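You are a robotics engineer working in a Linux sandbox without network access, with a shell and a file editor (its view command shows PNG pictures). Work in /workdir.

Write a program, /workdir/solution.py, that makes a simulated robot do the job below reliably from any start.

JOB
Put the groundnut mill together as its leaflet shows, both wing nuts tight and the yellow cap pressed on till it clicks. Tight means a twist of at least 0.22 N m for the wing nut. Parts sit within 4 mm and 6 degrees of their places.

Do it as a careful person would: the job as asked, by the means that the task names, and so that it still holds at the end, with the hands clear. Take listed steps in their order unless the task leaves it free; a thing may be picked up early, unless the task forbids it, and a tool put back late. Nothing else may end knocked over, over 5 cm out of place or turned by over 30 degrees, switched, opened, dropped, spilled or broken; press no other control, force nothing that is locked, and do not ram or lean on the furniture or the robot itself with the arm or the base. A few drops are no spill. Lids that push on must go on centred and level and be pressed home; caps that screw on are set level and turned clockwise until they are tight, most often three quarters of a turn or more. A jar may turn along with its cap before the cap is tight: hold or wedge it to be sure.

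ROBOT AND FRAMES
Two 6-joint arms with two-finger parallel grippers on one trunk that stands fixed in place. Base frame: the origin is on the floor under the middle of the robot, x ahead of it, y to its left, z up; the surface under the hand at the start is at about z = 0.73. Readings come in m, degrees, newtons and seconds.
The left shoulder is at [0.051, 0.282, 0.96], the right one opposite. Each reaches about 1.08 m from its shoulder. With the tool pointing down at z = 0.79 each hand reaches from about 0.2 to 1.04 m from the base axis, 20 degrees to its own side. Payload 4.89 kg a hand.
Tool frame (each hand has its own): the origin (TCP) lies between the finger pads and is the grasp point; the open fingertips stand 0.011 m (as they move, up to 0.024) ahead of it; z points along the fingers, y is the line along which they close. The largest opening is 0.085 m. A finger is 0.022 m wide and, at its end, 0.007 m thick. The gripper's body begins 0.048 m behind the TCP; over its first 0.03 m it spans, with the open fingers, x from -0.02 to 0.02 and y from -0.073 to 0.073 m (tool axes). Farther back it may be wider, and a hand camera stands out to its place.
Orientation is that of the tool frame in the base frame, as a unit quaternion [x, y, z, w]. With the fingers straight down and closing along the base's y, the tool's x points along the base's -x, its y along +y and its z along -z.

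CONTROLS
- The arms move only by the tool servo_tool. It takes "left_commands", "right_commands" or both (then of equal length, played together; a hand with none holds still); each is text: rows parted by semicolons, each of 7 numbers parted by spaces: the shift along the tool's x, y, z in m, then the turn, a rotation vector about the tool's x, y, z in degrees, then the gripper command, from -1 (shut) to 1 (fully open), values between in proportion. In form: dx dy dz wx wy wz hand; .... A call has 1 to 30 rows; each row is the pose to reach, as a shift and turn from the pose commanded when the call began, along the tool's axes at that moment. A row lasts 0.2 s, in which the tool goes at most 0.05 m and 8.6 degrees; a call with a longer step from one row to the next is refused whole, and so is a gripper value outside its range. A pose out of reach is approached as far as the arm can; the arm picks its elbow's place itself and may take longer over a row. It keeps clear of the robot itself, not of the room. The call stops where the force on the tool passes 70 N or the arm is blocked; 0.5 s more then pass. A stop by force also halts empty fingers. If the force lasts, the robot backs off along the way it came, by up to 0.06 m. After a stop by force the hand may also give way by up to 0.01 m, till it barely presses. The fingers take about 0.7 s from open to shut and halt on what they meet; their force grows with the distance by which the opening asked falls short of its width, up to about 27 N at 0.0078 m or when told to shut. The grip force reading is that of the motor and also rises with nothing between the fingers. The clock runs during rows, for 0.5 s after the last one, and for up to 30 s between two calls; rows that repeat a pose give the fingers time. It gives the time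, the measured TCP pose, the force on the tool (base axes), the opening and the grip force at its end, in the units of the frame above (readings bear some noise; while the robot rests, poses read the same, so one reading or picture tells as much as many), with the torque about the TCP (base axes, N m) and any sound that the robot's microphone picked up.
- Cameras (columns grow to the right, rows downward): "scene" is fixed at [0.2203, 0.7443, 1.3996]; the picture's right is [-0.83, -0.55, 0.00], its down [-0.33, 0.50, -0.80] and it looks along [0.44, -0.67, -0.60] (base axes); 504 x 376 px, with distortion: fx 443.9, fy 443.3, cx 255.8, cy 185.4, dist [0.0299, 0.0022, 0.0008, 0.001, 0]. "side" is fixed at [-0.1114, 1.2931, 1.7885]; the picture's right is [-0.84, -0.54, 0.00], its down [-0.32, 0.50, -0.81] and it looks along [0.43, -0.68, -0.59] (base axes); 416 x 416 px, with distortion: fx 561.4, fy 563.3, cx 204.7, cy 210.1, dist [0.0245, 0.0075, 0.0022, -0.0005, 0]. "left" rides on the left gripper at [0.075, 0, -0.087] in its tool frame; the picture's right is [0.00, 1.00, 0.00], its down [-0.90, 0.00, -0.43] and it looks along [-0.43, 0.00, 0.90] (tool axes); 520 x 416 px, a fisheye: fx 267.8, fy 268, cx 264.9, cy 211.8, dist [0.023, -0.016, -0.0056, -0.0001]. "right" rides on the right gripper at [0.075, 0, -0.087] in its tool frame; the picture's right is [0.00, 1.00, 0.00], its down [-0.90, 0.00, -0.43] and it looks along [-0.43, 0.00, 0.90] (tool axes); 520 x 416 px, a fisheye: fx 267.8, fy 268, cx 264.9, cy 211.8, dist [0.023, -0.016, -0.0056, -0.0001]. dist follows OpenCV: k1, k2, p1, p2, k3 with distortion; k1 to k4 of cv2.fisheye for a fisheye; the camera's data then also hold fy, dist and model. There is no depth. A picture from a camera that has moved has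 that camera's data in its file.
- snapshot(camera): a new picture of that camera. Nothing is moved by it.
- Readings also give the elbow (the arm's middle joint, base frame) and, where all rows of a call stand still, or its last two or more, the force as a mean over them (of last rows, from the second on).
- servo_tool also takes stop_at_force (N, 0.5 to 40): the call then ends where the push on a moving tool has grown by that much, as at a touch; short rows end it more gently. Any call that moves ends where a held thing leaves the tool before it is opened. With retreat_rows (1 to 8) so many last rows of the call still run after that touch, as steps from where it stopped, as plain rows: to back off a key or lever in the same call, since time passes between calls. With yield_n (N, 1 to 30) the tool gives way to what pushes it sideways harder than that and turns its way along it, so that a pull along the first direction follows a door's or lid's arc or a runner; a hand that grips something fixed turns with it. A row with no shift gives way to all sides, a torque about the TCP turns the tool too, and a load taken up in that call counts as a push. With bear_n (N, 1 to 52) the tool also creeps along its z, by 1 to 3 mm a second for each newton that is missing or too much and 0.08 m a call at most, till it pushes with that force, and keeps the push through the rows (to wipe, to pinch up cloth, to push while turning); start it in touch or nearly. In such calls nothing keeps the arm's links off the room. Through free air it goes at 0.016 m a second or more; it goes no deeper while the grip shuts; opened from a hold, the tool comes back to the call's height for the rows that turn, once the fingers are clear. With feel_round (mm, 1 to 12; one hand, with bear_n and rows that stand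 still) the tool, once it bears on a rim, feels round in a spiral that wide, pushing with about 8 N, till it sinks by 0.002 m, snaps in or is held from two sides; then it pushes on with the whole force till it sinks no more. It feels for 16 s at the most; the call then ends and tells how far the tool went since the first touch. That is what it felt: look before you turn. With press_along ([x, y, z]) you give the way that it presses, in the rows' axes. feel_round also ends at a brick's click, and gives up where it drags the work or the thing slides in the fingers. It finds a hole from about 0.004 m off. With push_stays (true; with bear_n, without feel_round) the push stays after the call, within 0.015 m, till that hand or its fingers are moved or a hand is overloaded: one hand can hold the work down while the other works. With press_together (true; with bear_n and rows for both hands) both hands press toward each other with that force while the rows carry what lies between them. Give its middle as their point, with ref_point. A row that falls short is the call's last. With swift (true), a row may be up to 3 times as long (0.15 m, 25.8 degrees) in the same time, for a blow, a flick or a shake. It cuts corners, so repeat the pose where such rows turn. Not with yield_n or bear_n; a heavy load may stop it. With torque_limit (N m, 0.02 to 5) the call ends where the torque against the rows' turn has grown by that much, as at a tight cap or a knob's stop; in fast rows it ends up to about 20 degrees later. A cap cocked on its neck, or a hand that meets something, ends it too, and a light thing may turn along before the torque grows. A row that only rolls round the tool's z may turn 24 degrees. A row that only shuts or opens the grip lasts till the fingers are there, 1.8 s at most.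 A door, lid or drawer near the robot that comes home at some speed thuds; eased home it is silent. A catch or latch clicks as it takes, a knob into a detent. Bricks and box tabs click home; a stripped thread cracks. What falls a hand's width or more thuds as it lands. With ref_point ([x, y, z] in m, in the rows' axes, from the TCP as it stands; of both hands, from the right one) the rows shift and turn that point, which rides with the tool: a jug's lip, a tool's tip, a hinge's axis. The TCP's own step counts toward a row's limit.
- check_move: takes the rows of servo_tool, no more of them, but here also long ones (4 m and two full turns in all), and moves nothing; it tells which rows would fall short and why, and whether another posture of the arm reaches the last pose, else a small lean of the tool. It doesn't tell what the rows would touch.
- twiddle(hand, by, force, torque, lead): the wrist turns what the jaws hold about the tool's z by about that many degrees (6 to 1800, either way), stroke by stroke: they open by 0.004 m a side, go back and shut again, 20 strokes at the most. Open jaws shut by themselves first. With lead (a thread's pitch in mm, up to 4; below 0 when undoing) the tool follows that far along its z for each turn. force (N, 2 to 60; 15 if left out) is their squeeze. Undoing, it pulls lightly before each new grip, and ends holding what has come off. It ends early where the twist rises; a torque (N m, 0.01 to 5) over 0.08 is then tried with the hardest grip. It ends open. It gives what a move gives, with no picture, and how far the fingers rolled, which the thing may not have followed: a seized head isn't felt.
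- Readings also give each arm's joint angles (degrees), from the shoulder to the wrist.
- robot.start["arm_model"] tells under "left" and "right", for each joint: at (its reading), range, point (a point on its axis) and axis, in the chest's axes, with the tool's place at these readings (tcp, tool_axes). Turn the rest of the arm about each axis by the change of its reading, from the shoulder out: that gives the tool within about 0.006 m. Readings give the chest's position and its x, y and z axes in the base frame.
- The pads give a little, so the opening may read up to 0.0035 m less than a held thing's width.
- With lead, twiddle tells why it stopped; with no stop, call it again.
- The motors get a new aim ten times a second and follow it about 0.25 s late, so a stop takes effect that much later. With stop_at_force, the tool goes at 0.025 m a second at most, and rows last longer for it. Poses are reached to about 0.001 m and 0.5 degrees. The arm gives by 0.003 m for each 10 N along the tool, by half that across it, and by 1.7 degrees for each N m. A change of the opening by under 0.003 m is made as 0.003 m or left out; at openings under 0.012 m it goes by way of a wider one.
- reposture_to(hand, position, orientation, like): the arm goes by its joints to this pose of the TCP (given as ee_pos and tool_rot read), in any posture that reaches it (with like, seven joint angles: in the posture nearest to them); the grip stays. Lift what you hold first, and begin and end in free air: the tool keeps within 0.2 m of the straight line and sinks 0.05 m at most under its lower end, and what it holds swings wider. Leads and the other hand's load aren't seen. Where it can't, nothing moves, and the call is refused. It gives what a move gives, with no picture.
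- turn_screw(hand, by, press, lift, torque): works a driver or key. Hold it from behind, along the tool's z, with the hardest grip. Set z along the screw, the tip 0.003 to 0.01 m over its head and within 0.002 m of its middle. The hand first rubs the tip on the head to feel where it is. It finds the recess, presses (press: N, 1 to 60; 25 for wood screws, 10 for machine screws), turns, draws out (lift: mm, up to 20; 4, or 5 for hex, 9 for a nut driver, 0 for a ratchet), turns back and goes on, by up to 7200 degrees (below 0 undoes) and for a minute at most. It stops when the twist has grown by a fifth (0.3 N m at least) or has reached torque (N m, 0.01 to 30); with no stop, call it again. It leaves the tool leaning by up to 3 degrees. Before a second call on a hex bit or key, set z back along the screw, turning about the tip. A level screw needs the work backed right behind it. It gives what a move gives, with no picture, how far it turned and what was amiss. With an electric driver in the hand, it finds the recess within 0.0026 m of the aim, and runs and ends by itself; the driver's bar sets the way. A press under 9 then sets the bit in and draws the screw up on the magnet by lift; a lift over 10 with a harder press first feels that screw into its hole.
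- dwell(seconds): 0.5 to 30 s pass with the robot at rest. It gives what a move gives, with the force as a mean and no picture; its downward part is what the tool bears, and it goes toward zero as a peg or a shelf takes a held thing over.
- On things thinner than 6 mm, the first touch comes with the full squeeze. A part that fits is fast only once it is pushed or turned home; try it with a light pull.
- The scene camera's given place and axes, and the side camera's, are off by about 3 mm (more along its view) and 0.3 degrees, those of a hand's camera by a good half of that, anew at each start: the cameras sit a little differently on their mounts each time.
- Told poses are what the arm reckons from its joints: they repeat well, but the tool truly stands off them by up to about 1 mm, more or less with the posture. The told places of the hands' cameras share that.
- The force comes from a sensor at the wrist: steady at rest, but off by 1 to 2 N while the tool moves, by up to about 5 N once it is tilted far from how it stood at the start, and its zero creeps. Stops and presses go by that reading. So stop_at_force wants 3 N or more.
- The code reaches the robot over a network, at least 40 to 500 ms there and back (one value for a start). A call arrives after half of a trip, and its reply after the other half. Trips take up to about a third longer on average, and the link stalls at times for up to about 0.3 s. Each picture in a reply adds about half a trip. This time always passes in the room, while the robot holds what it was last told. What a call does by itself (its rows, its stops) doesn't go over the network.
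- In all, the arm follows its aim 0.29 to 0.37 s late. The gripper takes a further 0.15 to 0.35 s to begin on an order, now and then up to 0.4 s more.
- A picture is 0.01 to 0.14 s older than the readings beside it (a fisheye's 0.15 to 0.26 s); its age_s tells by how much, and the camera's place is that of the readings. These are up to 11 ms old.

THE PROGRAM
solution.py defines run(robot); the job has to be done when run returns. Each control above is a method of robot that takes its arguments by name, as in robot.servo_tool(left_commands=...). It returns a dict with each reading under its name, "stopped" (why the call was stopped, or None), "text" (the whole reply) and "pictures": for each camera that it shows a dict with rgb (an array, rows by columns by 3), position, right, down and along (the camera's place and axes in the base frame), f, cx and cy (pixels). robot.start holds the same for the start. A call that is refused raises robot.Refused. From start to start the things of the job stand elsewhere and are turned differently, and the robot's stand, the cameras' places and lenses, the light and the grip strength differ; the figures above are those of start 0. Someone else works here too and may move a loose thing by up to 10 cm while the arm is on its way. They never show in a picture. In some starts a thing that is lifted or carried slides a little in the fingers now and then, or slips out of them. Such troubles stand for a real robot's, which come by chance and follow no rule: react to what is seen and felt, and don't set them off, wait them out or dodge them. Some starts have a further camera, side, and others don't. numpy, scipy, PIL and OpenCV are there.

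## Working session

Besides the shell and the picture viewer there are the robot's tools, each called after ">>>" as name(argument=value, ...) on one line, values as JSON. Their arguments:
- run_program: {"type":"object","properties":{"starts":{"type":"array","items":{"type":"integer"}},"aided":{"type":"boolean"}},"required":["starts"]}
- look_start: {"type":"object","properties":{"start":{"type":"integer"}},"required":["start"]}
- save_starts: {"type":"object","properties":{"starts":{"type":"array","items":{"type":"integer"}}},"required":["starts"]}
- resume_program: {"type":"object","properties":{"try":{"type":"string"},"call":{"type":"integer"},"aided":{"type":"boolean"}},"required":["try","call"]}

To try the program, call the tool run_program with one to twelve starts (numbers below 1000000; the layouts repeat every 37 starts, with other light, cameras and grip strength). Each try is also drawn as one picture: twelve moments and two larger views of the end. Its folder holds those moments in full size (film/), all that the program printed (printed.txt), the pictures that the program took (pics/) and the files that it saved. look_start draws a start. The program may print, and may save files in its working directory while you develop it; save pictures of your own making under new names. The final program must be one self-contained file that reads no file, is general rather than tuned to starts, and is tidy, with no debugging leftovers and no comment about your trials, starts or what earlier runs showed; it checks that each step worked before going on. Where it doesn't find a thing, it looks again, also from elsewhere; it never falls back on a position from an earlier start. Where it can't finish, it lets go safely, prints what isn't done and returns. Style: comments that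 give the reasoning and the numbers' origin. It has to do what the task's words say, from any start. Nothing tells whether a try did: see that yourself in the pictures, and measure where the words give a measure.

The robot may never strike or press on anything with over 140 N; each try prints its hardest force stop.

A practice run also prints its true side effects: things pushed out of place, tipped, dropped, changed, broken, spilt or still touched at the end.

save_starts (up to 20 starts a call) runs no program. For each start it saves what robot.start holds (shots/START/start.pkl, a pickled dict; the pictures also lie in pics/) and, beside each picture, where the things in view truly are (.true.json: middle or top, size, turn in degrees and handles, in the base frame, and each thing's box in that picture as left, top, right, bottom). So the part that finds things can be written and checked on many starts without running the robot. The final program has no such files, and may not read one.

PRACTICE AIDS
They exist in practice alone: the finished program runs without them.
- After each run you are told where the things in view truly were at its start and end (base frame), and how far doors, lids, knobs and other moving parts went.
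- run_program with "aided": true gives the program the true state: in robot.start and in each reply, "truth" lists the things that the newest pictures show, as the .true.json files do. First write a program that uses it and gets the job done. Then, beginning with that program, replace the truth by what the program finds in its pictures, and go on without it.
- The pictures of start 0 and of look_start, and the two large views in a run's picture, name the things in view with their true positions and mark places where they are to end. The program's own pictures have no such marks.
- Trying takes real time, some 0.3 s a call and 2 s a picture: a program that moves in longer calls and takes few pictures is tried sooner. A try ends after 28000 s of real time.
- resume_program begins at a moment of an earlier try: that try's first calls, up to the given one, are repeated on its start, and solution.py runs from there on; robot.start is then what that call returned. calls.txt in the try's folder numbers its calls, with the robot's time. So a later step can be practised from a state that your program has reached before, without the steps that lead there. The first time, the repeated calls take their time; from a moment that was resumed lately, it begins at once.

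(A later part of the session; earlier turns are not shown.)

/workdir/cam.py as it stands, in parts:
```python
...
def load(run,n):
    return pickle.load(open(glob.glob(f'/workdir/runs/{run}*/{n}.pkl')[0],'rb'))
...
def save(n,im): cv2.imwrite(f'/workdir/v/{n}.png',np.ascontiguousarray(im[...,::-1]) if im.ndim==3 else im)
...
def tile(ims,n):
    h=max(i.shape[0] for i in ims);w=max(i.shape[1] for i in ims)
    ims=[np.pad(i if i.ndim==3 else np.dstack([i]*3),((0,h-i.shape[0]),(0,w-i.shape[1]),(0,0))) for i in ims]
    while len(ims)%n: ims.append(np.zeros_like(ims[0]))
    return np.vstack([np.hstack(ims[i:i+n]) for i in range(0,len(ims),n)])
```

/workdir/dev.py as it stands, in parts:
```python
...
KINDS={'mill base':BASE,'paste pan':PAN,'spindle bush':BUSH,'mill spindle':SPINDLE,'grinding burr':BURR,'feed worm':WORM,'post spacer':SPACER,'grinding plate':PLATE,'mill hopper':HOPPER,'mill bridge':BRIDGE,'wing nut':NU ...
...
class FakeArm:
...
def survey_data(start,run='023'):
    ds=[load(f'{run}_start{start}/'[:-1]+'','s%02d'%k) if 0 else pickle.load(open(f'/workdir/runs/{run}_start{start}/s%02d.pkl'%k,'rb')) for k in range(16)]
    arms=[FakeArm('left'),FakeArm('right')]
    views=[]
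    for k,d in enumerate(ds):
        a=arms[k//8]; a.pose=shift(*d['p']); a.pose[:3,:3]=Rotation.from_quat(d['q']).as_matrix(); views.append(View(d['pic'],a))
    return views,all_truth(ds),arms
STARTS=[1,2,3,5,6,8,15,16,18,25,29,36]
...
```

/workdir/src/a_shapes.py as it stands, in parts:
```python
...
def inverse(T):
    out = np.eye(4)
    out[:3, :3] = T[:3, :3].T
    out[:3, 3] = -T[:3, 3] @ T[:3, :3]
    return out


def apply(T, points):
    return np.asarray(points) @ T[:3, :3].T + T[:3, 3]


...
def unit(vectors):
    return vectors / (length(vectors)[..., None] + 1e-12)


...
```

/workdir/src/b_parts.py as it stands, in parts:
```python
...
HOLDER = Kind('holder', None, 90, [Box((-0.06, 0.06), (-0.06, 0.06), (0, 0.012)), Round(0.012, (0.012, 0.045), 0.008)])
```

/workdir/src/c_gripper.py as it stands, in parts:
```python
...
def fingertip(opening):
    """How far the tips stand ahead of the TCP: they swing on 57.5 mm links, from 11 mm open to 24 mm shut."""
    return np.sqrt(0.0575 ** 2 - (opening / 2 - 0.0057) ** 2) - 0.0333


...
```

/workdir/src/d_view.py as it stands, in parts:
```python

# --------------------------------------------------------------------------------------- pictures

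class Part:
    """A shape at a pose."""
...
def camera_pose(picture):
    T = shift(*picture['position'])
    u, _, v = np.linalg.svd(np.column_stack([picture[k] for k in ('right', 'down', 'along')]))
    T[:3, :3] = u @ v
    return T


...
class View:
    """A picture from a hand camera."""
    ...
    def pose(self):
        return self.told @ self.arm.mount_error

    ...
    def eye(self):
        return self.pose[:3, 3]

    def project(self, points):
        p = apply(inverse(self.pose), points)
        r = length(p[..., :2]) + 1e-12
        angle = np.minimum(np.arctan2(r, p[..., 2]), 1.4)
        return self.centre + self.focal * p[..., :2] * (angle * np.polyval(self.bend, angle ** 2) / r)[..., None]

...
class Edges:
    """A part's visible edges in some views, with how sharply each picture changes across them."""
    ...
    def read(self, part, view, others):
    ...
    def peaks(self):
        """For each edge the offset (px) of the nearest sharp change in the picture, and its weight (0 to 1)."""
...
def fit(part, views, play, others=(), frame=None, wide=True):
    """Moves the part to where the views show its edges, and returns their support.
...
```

View /workdir/runs/024_start39/film.png

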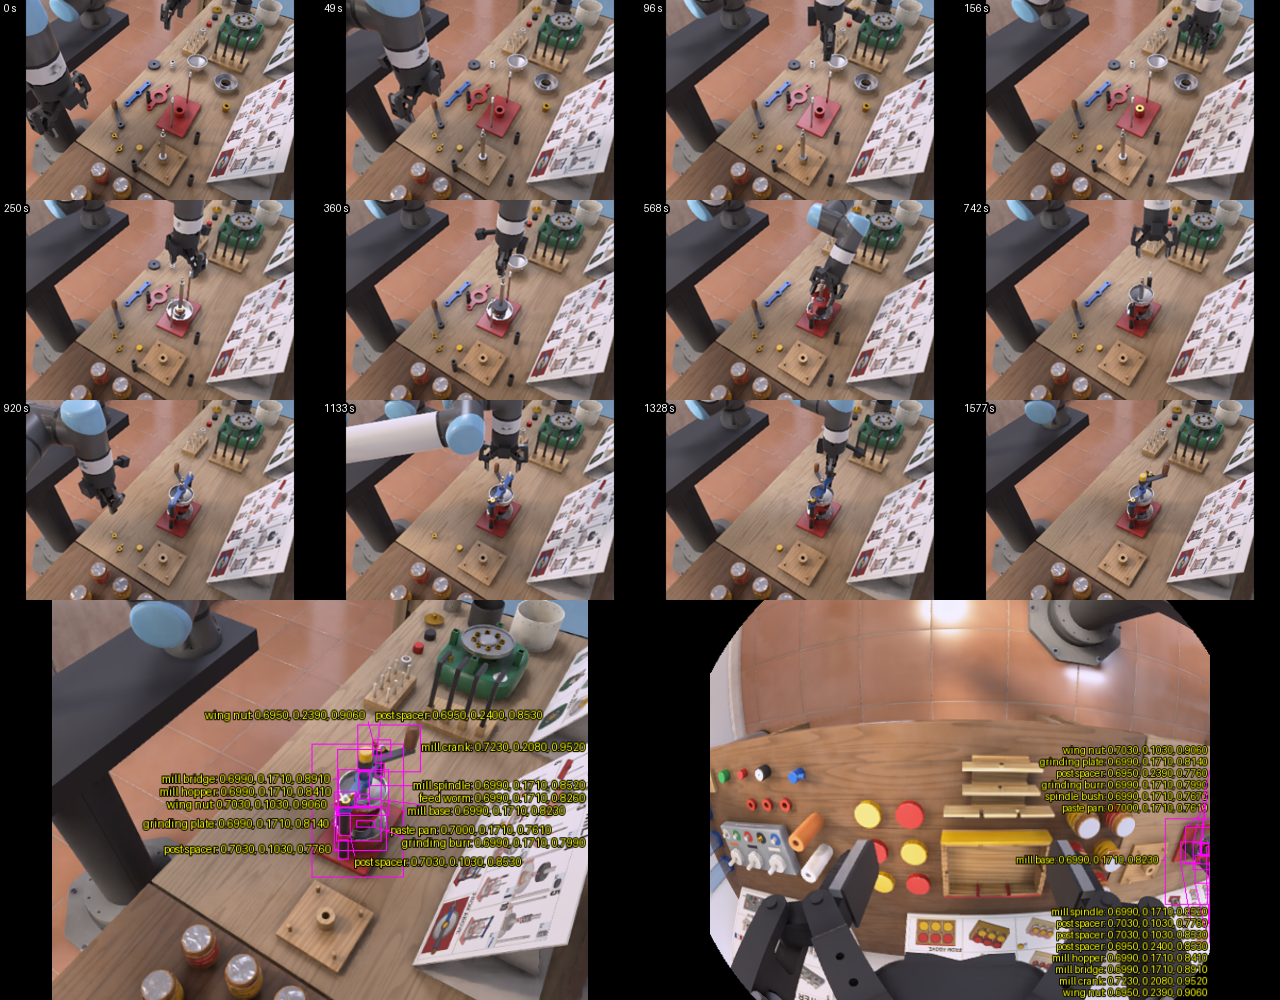

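```bash
cd /workdir && awk '$1>1180' runs/024_start39/log.txt | grep -v '^    *[a-z]' | grep -v '   \. '| grep -v -e MILL -e TARGET -e AXIS | cut -c1-150 | sed 's/ cpu [0-9]*$//' | awk '{printf "%s; ", $0} /SEATED|RETRY/{print ""}' | sed 's/  */ /g' | cut -c1-1500; grep -B4 RETRY runs/024_start39/log.txt | tail -5 | cut -c1-220; tail -1 runs/024_start39/log.txt | cut -c1-100; grep cpu runs/024_start39/log.txt | tail -1 | sed 's/.*cpu/cpu/'; ls -l --time-style=full-iso runs/024_start39/v001.pkl runs/024_start39/records.pkl; grep -c thud runs/024_start39/log.txt
python3 - <<'E'
import pickle,numpy as np
R=pickle.load(open('/workdir/runs/024_start39/records.pkl','rb'))
for r in R:
    if r['tag']=='found':
        S=r['surfaces']; k=(S[:,0]<0.62)&(S[:,1]>-0.05)&(S[:,1]<0.4); print(len(S),k.sum()//4,S[k][:k.sum()//4][::max(1,k.sum()//40)].round(3).tolist())
E
```

```text
1186.9 LOWERED foot 0.1879 through 0.1775 ; 1191.8 LOWERED foot 0.176 through 0.1775 ; 1195.1 STROKE turned 180.0201 zero 0.0097 ; 1205.9 STROKE turned 360.4233 zero 0.0097 ; 1217.5 STROKE turned 540.6102 zero 0.0097 ; 1228.1 STROKE turned 720.7712 zero 0.0097 ; 1239.3 STROKE turned 900.9167 zero 0.0097 ; 1250.5 STROKE turned 1081.1604 zero 0.0097 ; 1260.9 STROKE turned 1261.4319 zero 0.0097 ; 1272.1 STROKE turned 1441.6729 zero 0.0097 ; 1283.9 STROKE turned 1621.7263 zero 0.0097 ; 1299.7 STROKE turned 1801.7565 zero 0.0097 ; 1313.9 STROKE turned 1981.6186 zero 0.0097 ; 1328.5 STROKE turned 2161.6347 zero 0.0097 ; 1337.1 STROKE turned 2170.9755 zero 0.0097 ; 1338.4 INCH zero 0.0097 ; 1339.7 INCH zero 0.0097 ; 1341.0 INCH zero 0.0097 ; 1342.3 INCH zero 0.0097 ; 1343.6 INCH zero 0.0097 ; 1344.8 INCH zero 0.0097 ; 1346.1 INCH zero 0.0097 ; 1347.4 INCH zero 0.0097 ; 1348.7 INCH zero 0.0097 ; 1350.0 INCH zero 0.0097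 ; 1351.3 INCH zero 0.0097 ; 1352.6 INCH zero 0.0097 ; 1353.9 INCH zero 0.0097 ; 1355.2 INCH zero 0.0097 ; 1356.5 INCH zero 0.0097 ; 1357.7 INCH zero 0.0097 ; 1359.0 INCH zero 0.0097 ; 1370.3 SEATED wing nut [0.6953 0.2392 0.9081] sup 0.50 moved [0. 0.9 2.3] rot [ 0. 0. 30.8] ERR [0.3 0.2 2.1] yaw -0.6 tilt 0/0.0 [125, 126]; 
1370.3 PLAN crank [0.5999 0.3496 0.759 ] left cost 0.0/0.2 tilt 0->0 roll 50->-16 rise 0.000 goal [0.6985 0.1714 0.924 ] ; 1377.8 HOVER crank [0.6 0.3502 0.759 ] sup 0.40 moved [0.2 0.6 0. ] rot [ 0. 0. -0.2] ERR [1. 0.2 0. ] yaw 0.5 tilt 0/0.0 [127]; 1387.8 GRIPPED crank [0.6005 0.3498 0.759 ] ERR [ 0.5 -0.2 0. ] yaw 0.5 tilt 0/0.0 [128]; 1397.1 LOAD crank [0.7165 0.2089 0.992 ] sup 0.41 moved [ 0.6 -0.4 -2.3] rot [-0.2 -2.2 -0.3] ERR [-0.5 -1.1 2. ] yaw 1.1 tilt 0/2.4 [129]; 1405.6 LOWERED foot 0.2153 through 0.197 ; 1414.5 LOWERED foot 0.2063 through 0.197 ; 1422.0 LOWERED foot 0.1971 through 0.197 ; 1433.7 LOWERED foot 0.1968 through 0.197 ; 1444.7 SEATED crank [0.7216 0.2074 0.9555] sup 0.31 moved [ 5. -1.6 2.5] rot [ 0. 0. -8.2] ERR [-1.4 -0.6 3.5] yaw -1.3 tilt 3/0.0 [130, 131] cp; 
1444.7 PLAN cap [ 0.6531 -0.0313 0.739 ] left cost 0.0/0.0 tilt 0->0 roll -3->-1 rise 0.000 goal [0.6984 0.1717 0.946 ] ; 1454.0 HOVER cap [ 0.654 -0.0323 0.739 ] sup 0.66 moved [ 0.8 -1. 0. ] rot [0. 0. 0.] [132]; 1464.0 GRIPPED cap [ 0.6539 -0.0324 0.739 ] [133]; 1473.3 LOAD cap [0.699 0.172 0.968] sup 0.56 moved [-1.2 -0.4 1. ] rot [ 0.1 -0.6 0. ] [134]; 1480.3 LOWERED foot 0.2215 through 0.219 ; 1485.5 LOWERED foot 0.2129 through 0.219 ; 1499.7 PRESSED clicked False top 0.2318 ; 1502.4 PRESSED clicked False top 0.2317 ; 1503.9 RETRY why the left arm fell short ; 
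1566.7 SURVEY [135, 136, 137, 138]; 1566.7 FOUND ; 
1499.7 PRESSED  clicked False top 0.2318  cpu 44
1502.4    . 705 l 10 [0.6985 0.1714 0.9856] roll -1.0 tilt 0.8 w 0.0000 F [-3.6, -0.7, 33.0] tw 0.01 ['bear_n', 'press_along'] 
1502.4 PRESSED  clicked False top 0.2317  cpu 44
1503.9    . 706 l 4 [0.6981 0.1719 0.9986] roll -1.0 tilt 0.4 w 0.0000 F [0.0, -0.9, -1.0] tw 0.01 [] 
1503.9 RETRY  why the left arm fell short  cpu 44
1577.3    . 752 r 23 [ 0.4503 -0.4995  1.0808] roll 31.3 tilt 0.0 w 0.0850 F [0.6, -0.2, -0.8] tw 0.
cpu 48
-rw-r--r-- 1 agent agent 1747999 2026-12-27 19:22:07.322787784 +0000 runs/024_start39/records.pkl
-rw-r--r-- 1 agent agent  353800 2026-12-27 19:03:40.742319612 +0000 runs/024_start39/v001.pkl
1
46752 2 [[0.527999997138977, 0.17000000178813934, 0.7549999952316284], [0.531000018119812, 0.17499999701976776, 0.7480000257492065]]
48444 0 []
41284 0 []
```

```bash
cd /workdir && grep -n -i 'heard' runs/024_start39/log.txt | cut -c1-230; cat >> dev.py <<'E'
ARMS={}
def view_of(run,n,error=None):
    d=pickle.load(open(f'/workdir/runs/{run}/v%03d.pkl'%n,'rb')); pic=d['pic']; pic['rgb']=cv2.imdecode(pic['rgb'],1)
    a=ARMS.setdefault((run,d['arm']),FakeArm(d['arm'])); a.pose=d['pose']; a.opening=d['opening']
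    if error!='keep': a.mount_error=d['error']
    v=View(pic,a); v.truth=d['truth']; v.id=n; return v
def records(run): return pickle.load(open(f'/workdir/runs/{run}/records.pkl','rb'))
BYNAME={k.name:k for k in [*KINDS.values(),HOLDER]}
def parts_of(l): return [Part(BYNAME[n],T) for n,T in l or []]
E
cat > t_f.py <<'E'
exec(open('/workdir/dev.py').read())
ims=[]
for n in (3,21,105):
    v=view_of('024_start39',n); v.arm.mount_error=np.eye(4)
    for side in (-1,1):
        c=v.project(apply(v.hand.pose,(0,side*0.048,-0.003))); s=5
        M=np.array([[s,0,250-s*c[0]],[0,s,250-s*c[1]]]); im=cv2.warpAffine(v.rgb,M,(500,500),flags=cv2.INTER_CUBIC)
        im=(255*(im.clip(0,255)/255)**0.6).astype(np.uint8)
        tip=fingertip(0.085)
        for x in (-0.011,0.011):
            for y in (0.0425,0.0495):
                for z in (tip,tip-0.019,tip-0.0375):
                    u=v.project(apply(v.hand.pose,(x,side*y,z)))*s+M[:,2]; cv2.circle(im,tuple(np.round(u).astype(int)),2,(0,255,0),-1)
        ims.append(im)
save('a',tile([ims[i] for i in (0,1,4,5)],4))
E
python3 t_f.py
```

```text
268: 509.1    . 237 l 4 [0.6944 0.2388 0.947 ] roll 37.4 tilt 0.4 w 0.0304 F [0.0, -0.6, -0.1] tw 0.00 [] ['heard: thud']
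838:1485.5    . 696 l 3 [0.7007 0.1712 0.9709] roll -0.9 tilt 0.3 w 0.0220 F [0.2, -0.5, 0.4] tw 0.01 ['bear_n', 'press_along', 'feel_round'] ['the left tool went since the first touch: [0.0028, -0.0004, -0.0085]', 'heard: snap', 
```

View /workdir/v/a.png

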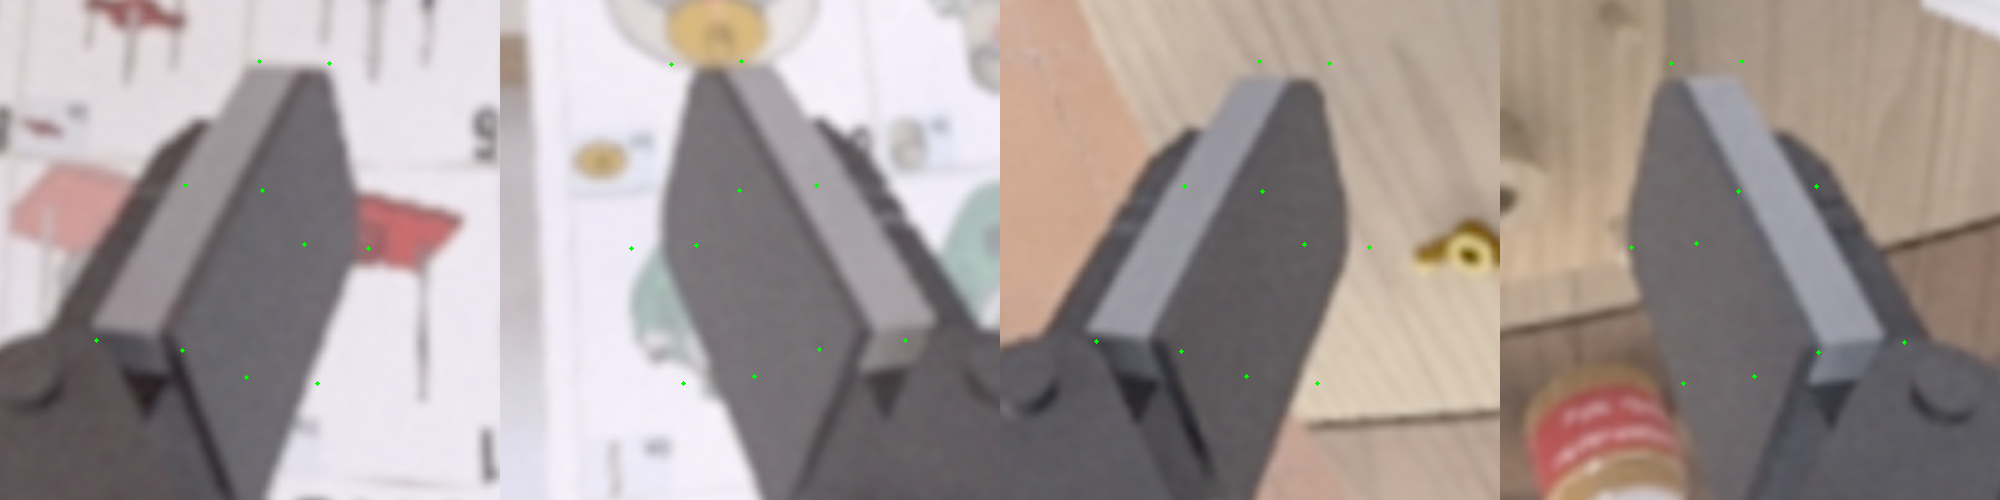

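```bash
cd /workdir && cat > t_f.py <<'E'
exec(open('/workdir/dev.py').read())
M=[]
for n in range(1,100,7):
    v=view_of('024_start39',n); M.append(inverse(v.hand.pose)@v.told)
for s in STARTS[:4]:
    views,_,_=survey_data(s); m=np.mean([inverse(v.hand.pose)@v.told for v in views],0); print(m[:3,3],m[:3,2])
MOUNT=np.mean(M,0); print(MOUNT[:3],np.std(M,0)[:3,3])
u,_,w=np.linalg.svd(MOUNT[:3,:3]); MOUNT[:3,:3]=u@w
tip=fingertip(0.085)
SEG=np.array([[(0.011,0.0500,tip-0.034),(0.011,0.0500,tip-0.004)],[(0.011,0.0440,tip-0.034),(0.011,0.0440,tip-0.004)],
 [(0.0105,0.0440,tip),(0.0105,0.0490,tip)],[(0.011,0.045,tip-0.0375),(0.011,0.049,tip-0.0375)],
 [(0.006,0.0425,tip),(-0.006,0.0425,tip)],[(-0.011,0.0425,tip-0.007),(-0.011,0.0425,tip-0.028)]])
AX=[1,1,2,2,1,1]
N=[10,10,8,6,10,10]
class F:
    low=high=np.zeros(3)
    def __init__(s,idx): s.idx=idx
    def edges(s,eye):
        P=np.vstack([np.linspace(*SEG[i],N[i])*(1,m,1) for i in s.idx for m in (1,-1)]); D=np.vstack([np.tile(unit(SEG[i][1]-SEG[i][0])*(1,m,1),(N[i],1)) for i in s.idx for m in (1,-1)]); return P,D
    def hides(s,p,e): return np.zeros(len(p),bool)
V=[]
for s in range(37):
    st=pickle.load(open(f'shots/{s}/start.pkl','rb'))
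    for n in ('left','right'):
        a=FakeArm(n); a.pose=camera_pose(st['pictures'][n])@inverse(MOUNT); V.append(View(st['pictures'][n],a)); V[-1].hand.kind=F([])
for it in range(4):
    offs=[];res=[[] for _ in SEG];sups=[]
    for v in V:
        p=Part(F(range(6)),v.hand.pose); sups.append(fit(p,[v],(0.002,0.002,0.002,0,0,0),frame=v.hand.pose)); offs.append((inverse(v.hand.pose)@p.pose)[:3,3])
        for i in range(6):
            e=Edges(Part(F([i]),p.pose),[v]); o,w=e.peaks(); loc=apply(inverse(p.pose),e.points); sl=(e.slopes@p.pose[:3,:3])[:,AX[i]]*(np.sign(loc[:,1]) if AX[i]==1 else 1)
            res[i]+=list(zip(o/sl,w))
    offs=np.array(offs); print('mean',offs.mean(0)*1e3,'std',offs.std(0)*1e3,'sup',np.percentile(sups,[0,10,50]))
    for i in range(6):
        r=np.array(res[i]); r=r[r[:,1]>0.3]; d=np.median(r[:,0]); print('  ',i,len(r),'%.2f mad %.2f'%(d*1e3,1e3*np.median(abs(r[:,0]-d))),end=''); SEG[i,:,AX[i]]+=d
    print()
print(SEG-[0,0,0]); print(tip)
E
python3 t_f.py
```

```text
[ 0.0751 -0.0001 -0.0877] [-0.4304 -0.0003  0.9027]
[ 0.0751 -0.0001 -0.0876] [-0.4302  0.0009  0.9028]
[ 0.0755 -0.     -0.0876] [-0.4304 -0.0011  0.9027]
[ 0.0751 -0.0002 -0.0879] [-0.4302 -0.0005  0.9027]
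[[-0.0003 -0.9025 -0.4307  0.0752]
 [ 1.     -0.0003  0.     -0.0003]
 [-0.0002 -0.4307  0.9025 -0.0877]] [0.0006 0.0005 0.0002]
mean [ 0.3788 -0.4248 -0.4294] std [1.2605 0.8804 1.9752] sup [0.3847 0.4741 0.537 ]
   0 1417 -0.87 mad 0.09   1 1479 -0.03 mad 0.05   2 438 -0.46 mad 1.14   3 720 0.04 mad 0.08   4 1374 0.04 mad 0.08   5 1392 0.14 mad 0.09
mean [ 0.4314 -0.4237 -0.3861] std [1.2685 0.8883 1.9904] sup [0.4781 0.5892 0.6554]
   0 1414 -0.01 mad 0.05   1 1479 -0.00 mad 0.05   2 682 -1.79 mad 0.37   3 758 0.01 mad 0.08   4 1373 0.02 mad 0.08   5 1389 0.01 mad 0.07
mean [ 0.4212 -0.4245 -0.4191] std [1.2656 0.889  1.9931] sup [0.5199 0.6457 0.71  ]
   0 1414 0.01 mad 0.05   1 1479 0.01 mad 0.05   2 1016 -0.31 mad 0.26   3 758 0.05 mad 0.09   4 1372 -0.01 mad 0.08   5 1389 0.00 mad 0.07
mean [ 0.4237 -0.4243 -0.4099] std [1.2682 0.8891 1.9948] sup [0.5303 0.6488 0.7132]
   0 1416 -0.00 mad 0.05   1 1478 -0.00 mad 0.05   2 1010 -0.02 mad 0.24   3 763 0.01 mad 0.08   4 1372 -0.00 mad 0.08   5 1391 0.00 mad 0.07
[[[ 0.011   0.0491 -0.0231]
  [ 0.011   0.0491  0.0069]]

 [[ 0.011   0.044  -0.0231]
  [ 0.011   0.044   0.0069]]

 [[ 0.0105  0.044   0.0083]
  [ 0.0105  0.049   0.0083]]

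 [[ 0.011   0.045  -0.0265]
  [ 0.011   0.049  -0.0265]]

 [[ 0.006   0.0425  0.0109]
  [-0.006   0.0425  0.0109]]

 [[-0.011   0.0426  0.0039]
  [-0.011   0.0426 -0.0171]]]
0.010881557238286654
```

```bash
cd /workdir && ls -la . src && wc -l src/* && cat build.py && cat src/a_shapes.py src/b_parts.py src/c_gripper.py
```

```text
.:
total 2452
drwxr-xr-x  8 agent agent    4096 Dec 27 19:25 .
drwxr-xr-x 22 root  root     4096 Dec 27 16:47 ..
-rw-r--r--  1 agent agent     425 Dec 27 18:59 build.py
-rw-r--r--  1 agent agent    2788 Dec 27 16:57 cam.py
-rw-r--r--  1 agent agent 2290042 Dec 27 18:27 col.pkl
-rw-r--r--  1 agent agent    2989 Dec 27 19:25 dev.py
-rw-r--r--  1 agent agent    3330 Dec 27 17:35 exp1.py
-rw-r--r--  1 agent agent     873 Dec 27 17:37 exp2.py
-rw-r--r--  1 agent agent    2280 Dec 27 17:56 exp3.py
-rw-r--r--  1 agent agent    1637 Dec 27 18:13 exp4.py
-rw-r--r--  1 agent agent     629 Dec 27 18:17 exp5.py
-rw-r--r--  1 agent agent     516 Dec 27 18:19 exp6.py
-rw-r--r--  1 agent agent    1549 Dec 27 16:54 lib0.py
-rw-r--r--  1 agent agent    6180 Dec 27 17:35 lib1.py
drwxr-xr-x  2 agent agent    4096 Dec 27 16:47 pics
drwxr-xr-x 37 agent agent    4096 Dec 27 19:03 runs
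drwxr-xr-x 39 agent agent    4096 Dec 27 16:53 shots
-rw-r--r--  1 agent agent     229 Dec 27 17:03 show.py
-rw-r--r--  1 agent agent   88299 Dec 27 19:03 solution.py
drwxr-xr-x  2 agent agent    4096 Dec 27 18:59 src
drwxr-xr-x  3 agent agent    4096 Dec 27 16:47 start0
-rw-r--r--  1 agent agent     518 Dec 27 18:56 t_arm.py
-rw-r--r--  1 agent agent     945 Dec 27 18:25 t_cal.py
-rw-r--r--  1 agent agent    1894 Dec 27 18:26 t_col.py
-rw-r--r--  1 agent agent    1129 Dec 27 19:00 t_det.py
-rw-r--r--  1 agent agent     839 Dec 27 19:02 t_det2.py
-rw-r--r--  1 agent agent    2156 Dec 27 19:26 t_f.py
-rw-r--r--  1 agent agent     819 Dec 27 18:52 t_lay.py
-rw-r--r--  1 agent agent     754 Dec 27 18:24 t_mask.py
-rw-r--r--  1 agent agent     858 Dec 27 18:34 t_st.py
-rw-r--r--  1 agent agent     273 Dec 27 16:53 tools_truth.py
drwxr-xr-x  2 agent agent    4096 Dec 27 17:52 v

src:
total 116
drwxr-xr-x 2 agent agent  4096 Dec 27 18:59 .
drwxr-xr-x 8 agent agent  4096 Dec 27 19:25 ..
-rw-r--r-- 1 agent agent  9434 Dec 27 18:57 a_shapes.py
-rw-r--r-- 1 agent agent  3023 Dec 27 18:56 b_parts.py
-rw-r--r-- 1 agent agent  2811 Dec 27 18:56 c_gripper.py
-rw-r--r-- 1 agent agent 11002 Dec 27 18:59 d_view.py
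-rw-r--r-- 1 agent agent  7874 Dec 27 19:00 e_find.py
-rw-r--r-- 1 agent agent  1993 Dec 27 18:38 f_stereo.py
-rw-r--r-- 1 agent agent 12435 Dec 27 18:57 g_arm.py
-rw-r--r-- 1 agent agent 12592 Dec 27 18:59 h_plan.py
-rw-r--r-- 1 agent agent 22648 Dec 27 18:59 i_job.py
-rw-r--r-- 1 agent agent  4487 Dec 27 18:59 y_debug.py
  228 src/a_shapes.py
   39 src/b_parts.py
   59 src/c_gripper.py
  228 src/d_view.py
  152 src/e_find.py
   33 src/f_stereo.py
  238 src/g_arm.py
  231 src/h_plan.py
  463 src/i_job.py
   88 src/y_debug.py
 1759 total
"""python3 build.py [final]: joins src/ into solution.py"""
import glob,sys
final='final' in sys.argv
text=''.join(open(f).read() for f in sorted(glob.glob('/workdir/src/*.py')) if not (final and 'y_debug' in f))
if final: text=''.join(l for l in text.splitlines(True) if not l.rstrip().endswith('#dbg'))
compile(text,'solution.py','exec'); open('/workdir/solution.py','w').write(text); print(len(text.splitlines()),'lines')
"""Assembles the groundnut mill in the order of its leaflet.

The hand cameras find every part by fitting a solid model of it to the pictures. A planner chooses
arm, grip and path against those models and a stereo map of everything else on the table. Each part
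is lowered by touch and checked in its seat before the next one is fetched; a part that was moved,
dropped or cannot be reached is found again, stood upright or brought nearer.

Lengths are in metres, angles in degrees, poses are 4 x 4 matrices in the base frame.
"""
import collections
import functools
import itertools

import cv2
import numpy as np
from scipy import ndimage
from scipy.spatial import Delaunay, cKDTree
from scipy.spatial.transform import Rotation

TABLE = 0.730
X, Y, UP = np.eye(3)


class Retry(Exception):
    """A step did not work, but can be tried again after a new look."""


class Slipped(Retry):
    def __init__(self, kind):
        super().__init__(f'the {kind.name} slipped out of the fingers')
        self.kind = kind


class GiveUp(Exception):
    """The job cannot be finished."""


# ------------------------------------------------------------------------------------------ poses

def shift(x=0.0, y=0.0, z=0.0):
    T = np.eye(4)
    T[:3, 3] = x, y, z
    return T


def turn(axis, degrees):
    T = np.eye(4)
    T[:3, :3] = cv2.Rodrigues(np.radians(degrees) * np.asarray(axis, float))[0]
    return T


def inverse(T):
    out = np.eye(4)
    out[:3, :3] = T[:3, :3].T
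    out[:3, 3] = -T[:3, 3] @ T[:3, :3]
    return out


def apply(T, points):
    return np.asarray(points) @ T[:3, :3].T + T[:3, 3]


def nudge(T, step):
    """T shifted by step[:3] and turned about its own origin by step[3:] (radians), in its own axes."""
    return T @ shift(*step[:3]) @ turn(np.degrees(step[3:]), 1)


def heading(vector):
    return np.degrees(np.arctan2(vector[1], vector[0]))


def lean(T):
    """Angle between the pose's z axis and straight up."""
    return np.degrees(np.arccos(np.clip(T[2, 2], -1, 1)))


def wrap(angle, period=360):
    return (angle + period / 2) % period - period / 2


def length(vectors):
    return np.linalg.norm(vectors, axis=-1)


def unit(vectors):
    return vectors / (length(vectors)[..., None] + 1e-12)


# ----------------------------------------------------------------------------------------- solids

def outline(corners, z, spacing):
    """Points along a closed level polygon, with the unit direction of its sides there."""
    points, directions = [], []
    for a, b in zip(corners, np.roll(corners, -1, axis=0)):
        n = max(1, round(length(b - a) / spacing))
        points.append(a + np.outer((np.arange(n) + 0.5) / n, b - a))
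        directions.append(np.tile(unit(b - a), (n, 1)))
    points, directions = np.vstack(points), np.vstack(directions)
    return np.c_[points, np.full(len(points), z)], np.c_[directions, np.zeros(len(points))]


class Box:
    def __init__(self, x, y, z):
        self.low, self.high = np.transpose([x, y, z])

    def distance(self, points):
        """Signed distance, negative inside."""
        q = np.abs(points - (self.low + self.high) / 2) - (self.high - self.low) / 2
        return length(np.maximum(q, 0)) + np.minimum(q.max(-1), 0)

    def rims(self, spacing):
        (x0, y0, z0), (x1, y1, z1) = self.low, self.high
        corners = np.array([[x0, y0], [x1, y0], [x1, y1], [x0, y1]])
        return [outline(corners, z, spacing) for z in (z0, z1)]

    def flanks(self, eye, spacing):
        return []


class Round:
    """A cylinder, cone or tube along z. Radii are one number or (bottom, top); a hexagon's is to its flats."""

    def __init__(self, radius, z, bore=0.0, x=0.0, hexagon=False, hex_bore=False):
        self.radius, self.bore = np.resize(radius, 2), np.resize(bore, 2)
        self.z, self.centre, self.hexagon, self.hex_bore = z, np.array([x, 0.0]), hexagon, hex_bore
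        r = self.radius.max() / (np.cos(np.pi / 6) if hexagon else 1)
        self.low, self.high = np.array([x - r, -r, z[0]]), np.array([x + r, r, z[1]])

    def distance(self, points):
        x, y, z = points[..., 0] - self.centre[0], points[..., 1], points[..., 2]
        round_r = np.hypot(x, y)
        hex_r = np.maximum(abs(x), abs(x) / 2 + abs(y) * np.cos(np.pi / 6)) if self.hexagon or self.hex_bore else 0
        side = (hex_r if self.hexagon else round_r) - np.interp(z, self.z, self.radius)
        if self.bore[0] or self.bore[1]:
            side = np.maximum(side, np.interp(z, self.z, self.bore) - (hex_r if self.hex_bore else round_r))
        end = np.maximum(self.z[0] - z, z - self.z[1])
        return np.hypot(np.maximum(side, 0), np.maximum(end, 0)) + np.minimum(np.maximum(side, end), 0)

    def corners(self, r, hexagon, spacing):
        n = 6 if hexagon else max(12, round(2 * np.pi * r / spacing))
        a = (np.arange(n) + 0.5) * 2 * np.pi / n
        return self.centre + r / np.cos(np.pi / n) * np.c_[np.cos(a), np.sin(a)]

    def rims(self, spacing):
        return [outline(self.corners(r, hexagon, spacing), z, spacing)
                for radii, hexagon in ((self.radius, self.hexagon), (self.bore, self.hex_bore))
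                for r, z in zip(radii, self.z) if r]

    def flanks(self, eye, spacing):
        """The straight lines at which the side turns away from the eye; of a hexagon, its six corners."""
        (r0, r1), (z0, z1) = self.radius, self.z
        if self.hexagon:
            ends = [(c, c) for c in self.corners(r0, True, spacing)]
        else:
            away = eye[:2] - self.centre
            cosine = (r0 + (r1 - r0) * (eye[2] - z0) / (z1 - z0)) / (length(away) + 1e-9)
            angles = np.radians(heading(away)) + np.arccos(cosine) * np.array([-1, 1]) if abs(cosine) < 1 else []
            ends = [self.centre + np.outer((r0, r1), (np.cos(a), np.sin(a))) for a in angles]
        n = max(1, round((z1 - z0) / spacing))
        t = (np.arange(n)[:, None] + 0.5) / n
        lines = [(np.append(a, z0), np.append(b, z1)) for a, b in ends]
        return [(a + t * (b - a), np.tile(unit(b - a), (n, 1))) for a, b in lines]


class Shape:
    """A union of solids."""

    def __init__(self, *solids):
        self.solids = solids
        self.low = np.min([s.low for s in solids], axis=0)
        self.high = np.max([s.high for s in solids], axis=0)

    def distance(self, points):
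        return np.min([s.distance(points) for s in self.solids], axis=0)

    def hides(self, points, eye):
        """Which points the shape screens from the eye; each ray is sampled where it crosses a solid's box."""
        ray = eye - points + 1e-12
        start = 0.0012 / length(ray)
        hidden = np.zeros(len(points), bool)
        for s in self.solids:
            a, b = (s.low - points) / ray, (s.high - points) / ray
            enter, leave = np.maximum(np.minimum(a, b).max(1), start), np.minimum(np.maximum(a, b).min(1), 1)
            k = np.flatnonzero((leave > enter) & ~hidden)
            if len(k):
                t = np.linspace(enter[k], leave[k], 12, axis=1)
                hidden[k] = (s.distance(points[k, None] + t[..., None] * ray[k, None]) < -0.0002).any(1)
        return hidden


def grid(low, high, spacing):
    """The points of a regular grid that is centred in a box, as an array with one axis per coordinate."""
    axes = [(a + b) / 2 + spacing * (np.arange(n) - (n - 1) / 2)
            for a, b in zip(low, high) for n in [int((b - a) / spacing) + 1]]
    return np.stack(np.meshgrid(*axes, indexing='ij'), -1)


class Kind(Shape):
    """One kind of part, standing as it does in the mill with its foot at z = 0.

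    period is the turn about z after which it looks the same (0 if it is round); rests are the ways in
    which it can lie on a table, as an axis and the angle by which it is tipped about it. coloured is
    the piece of it that shows its colour while it stands, where that is not the whole.
    """

    def __init__(self, name, colour, period, solids, rests=(), coloured=None):
        super().__init__(*solids)
        self.name, self.colour, self.period, self.coloured = name, colour, period, coloured or self
        self.rests = [np.eye(4)] + [turn(*rest) for rest in rests]
        self.height = self.high[2]
        self.spacing = np.clip(length(self.high - self.low) / 40, 0.0012, 0.0025)

        # A rim is an edge of the union where just one of four probes round it lies inside.
        points, directions = map(np.vstack, zip(*[rim for s in solids for rim in s.rims(self.spacing)]))
        out = np.cross(directions, UP)
        inside = sum(self.distance(points + 0.0004 * (a * out + b * UP / 2)) < 0 for a in (-1, 1) for b in (-1, 1))
        self.rim_points, self.rim_directions = points[inside == 1], directions[inside == 1]

        # The skin stands for the part among obstacles: its rims, and a point per 4 mm cell of its faces.
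        points = grid(self.low, self.high, 0.0015).reshape(-1, 3)
        points = points[abs(self.distance(points) + 0.0007) < 0.0008]
        self.skin = np.vstack([self.rim_points, points[np.unique(points // 0.004, axis=0, return_index=True)[1]]])

    def edges(self, eye):
        """Points and directions of the edges that an eye (in the part's frame) may see."""
        flanks = [f for s in self.solids for f in s.flanks(eye, self.spacing)]
        points, directions = map(np.vstack, zip((self.rim_points, self.rim_directions), *flanks))
        return points, directions


# ------------------------------------------------------------------------------------------ parts
# Sizes were measured on the parts, with the hand cameras and the fingers' opening.

POSTS = (-0.068, 0.068)
ON_SIDE, UPSIDE_DOWN = (Y, 90), (Y, 180)


def bar(hub, bore, arm):
    """The plate and the bridge: a ring with two arms that end in eyes for the posts."""
    z = (0, 0.012)
    return [Round(hub, z, bore), Box((bore + 0.002, 0.060), (-arm, arm), z), Box((-0.060, -bore - 0.002), (-arm, arm), z),
            *[Round(0.0135, z, 0.005, x) for x in POSTS]]


BASE = Kind('base', 'red', 180, [Box((-0.0875, 0.0875), (-0.0575, 0.0575), (0, 0.014)), Round(0.0198, (0.014, 0.044), 0.011),
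                                 *[Round(0.004, (0.014, 0.187), x=x) for x in POSTS]],
            coloured=Box((-0.0875, 0.0875), (-0.0575, 0.0575), (0.006, 0.014)))
PAN = Kind('pan', 'steel', 0, [Round(0.050, (0, 0.034), 0.047), Round(0.050, (0, 0.003), 0.0205),
                               Round(0.0235, (0, 0.029), 0.0205)], [UPSIDE_DOWN], Round(0.050, (0.028, 0.035)))
BUSH = Kind('bush', 'yellow', 0, [Round(0.010, (0, 0.025), 0.0055), Round(0.016, (0.025, 0.036), 0.0055)], [(Y, 77), UPSIDE_DOWN])
SPINDLE = Kind('spindle', 'steel', 60, [Round(0.0052, (0, 0.034)), Round(0.013, (0.034, 0.040)),
                                        Round(0.0065, (0.040, 0.173), hexagon=True), Round(0.0045, (0.173, 0.191), hexagon=True),
                                        Round(0.0025, (0.191, 0.2015))], [(Y, 93)], Round(0.013, (0.038, 0.043)))
BURR = Kind('burr', 'dark', 60, [Round(0.029, (0, 0.015), 0.007, hex_bore=True)])
WORM = Kind('worm', 'steel', 60, [Round(0.0112, (0, 0.040), 0.007, hex_bore=True)], [ON_SIDE])
SPACER = Kind('spacer', 'dark', 0, [Round(0.009, (0, 0.064), 0.005)], [ON_SIDE, (Y, 70)])
PLATE = Kind('plate', 'red', 180, bar(0.0355, 0.0175, 0.010))
HOPPER = Kind('hopper', 'steel', 0, [Round(0.0165, (0, 0.009), 0.0145), Round((0.0165, 0.0445), (0.009, 0.047), (0.0145, 0.0415)),
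                                     Round(0.0445, (0.047, 0.060), 0.0415)], [(Y, 59), UPSIDE_DOWN], Round(0.0445, (0.050, 0.061)))
BRIDGE = Kind('bridge', 'blue', 180, bar(0.016, 0.008, 0.010))
NUT = Kind('wing nut', 'yellow', 180, [Round(0.0082, (0, 0.009), 0.004), Box((-0.0195, -0.010), (-0.0018, 0.0018), (0.007, 0.0175)),
                                       Box((0.010, 0.0195), (-0.0018, 0.0018), (0.007, 0.0175))], [(X, 125), UPSIDE_DOWN])
CRANK = Kind('crank', 'dark', 360, [Round(0.013, (0, 0.016), 0.0048, hex_bore=True), Box((0.010, 0.096), (-0.007, 0.007), (0, 0.006)),
                                    Round(0.0105, (0.006, 0.058), x=0.0855)], [(X, 92), (X, -92)],
             Shape(Round(0.013, (0, 0.016)), Box((0, 0.075), (-0.007, 0.007), (0, 0.006))))
CAP = Kind('cap', 'yellow', 0, [Round(0.0112, (0, 0.012), 0.003), Round(0.0112, (0.012, 0.018))], [ON_SIDE, UPSIDE_DOWN])
HOLDER = Kind('holder', None, 90, [Box((-0.06, 0.06), (-0.06, 0.06), (0, 0.012)), Round(0.012, (0.012, 0.045), 0.008)])


# ---------------------------------------------------------------------------------------- gripper

OPEN = 0.085
PALM = 0.048  # from the TCP back to the gripper's body
PAD = 0.011  # half a finger's width
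CAMERA = Box((-0.056, 0.098), (-0.017, 0.017), (-0.116, -0.08))  # with its bracket
DOWN = turn(Y, 180)


def fingertip(opening):
    """How far the tips stand ahead of the TCP: they swing on 57.5 mm links, from 11 mm open to 24 mm shut."""
    return np.sqrt(0.0575 ** 2 - (opening / 2 - 0.0057) ** 2) - 0.0333


class Link:
    """A finger link: a flat bar with round ends between two (y, z) points."""

    def __init__(self, a, b, radius, half_width):
        self.a, self.b, self.radius, self.half_width = np.array(a), np.array(b), radius, half_width
        self.low = np.r_[-half_width, np.minimum(a, b) - radius]
        self.high = np.r_[half_width, np.maximum(a, b) + radius]

    def distance(self, points):
        p, along = points[..., 1:] - self.a, self.b - self.a
        side = length(p - np.clip(p @ along / (along @ along), 0, 1)[..., None] * along) - self.radius
        end = abs(points[..., 0]) - self.half_width
        return np.hypot(np.maximum(side, 0), np.maximum(end, 0)) + np.minimum(np.maximum(side, end), 0)


def gripper(opening):
    """The hand in the tool frame, without its camera; sizes from the task's text and the hand's own pictures."""
    tip, face = fingertip(opening), opening / 2
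    swing = np.arcsin(0.0368 / 0.0575) - np.arcsin((face - 0.0057) / 0.0575)
    knuckle = np.array([face + 0.0078, tip - 0.048])
    back = knuckle + (0.018, -0.0035)
    elbow = np.array([0.0306, -0.0837]) + 0.0318 * np.array([np.cos(swing - 0.13), np.sin(swing - 0.13)])
    solids = [Box((-0.02, 0.02), (-0.03, 0.03), (-0.1, -PALM)), Round(0.038, (-0.15, -0.078))]
    for side in (-1, 1):
        m = np.array([side, 1])
        solids += [Box((-0.011, 0.011), sorted(side * np.array([face, face + 0.007])), (tip - 0.0375, tip)),
                   Link(m * (face + 0.007, tip - 0.012), m * knuckle, 0.005, 0.007),
                   Link(m * knuckle, m * back, 0.006, 0.008),
                   Link(m * (0.0135, -0.0772), m * knuckle, 0.006, 0.02),
                   Link(m * elbow, m * back, 0.006, 0.014),
                   Link(m * (0.0306, -0.0837), m * elbow, 0.007, 0.014)]
    return Shape(*solids)


@functools.cache
def hand_points(opening):
    """Points about 5 mm apart on the hand and its camera, in the tool frame."""
    points = []
    for solid in (*gripper(opening).solids, CAMERA):
        axes = [np.linspace(a, b, 2 + int((b - a) / 0.005)) for a, b in zip(solid.low, solid.high)]
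        block = np.stack(np.meshgrid(*axes), -1).reshape(-1, 3)
        points.append(block[abs(solid.distance(block) + 0.0015) < 0.0025])
    return np.vstack(points)
```

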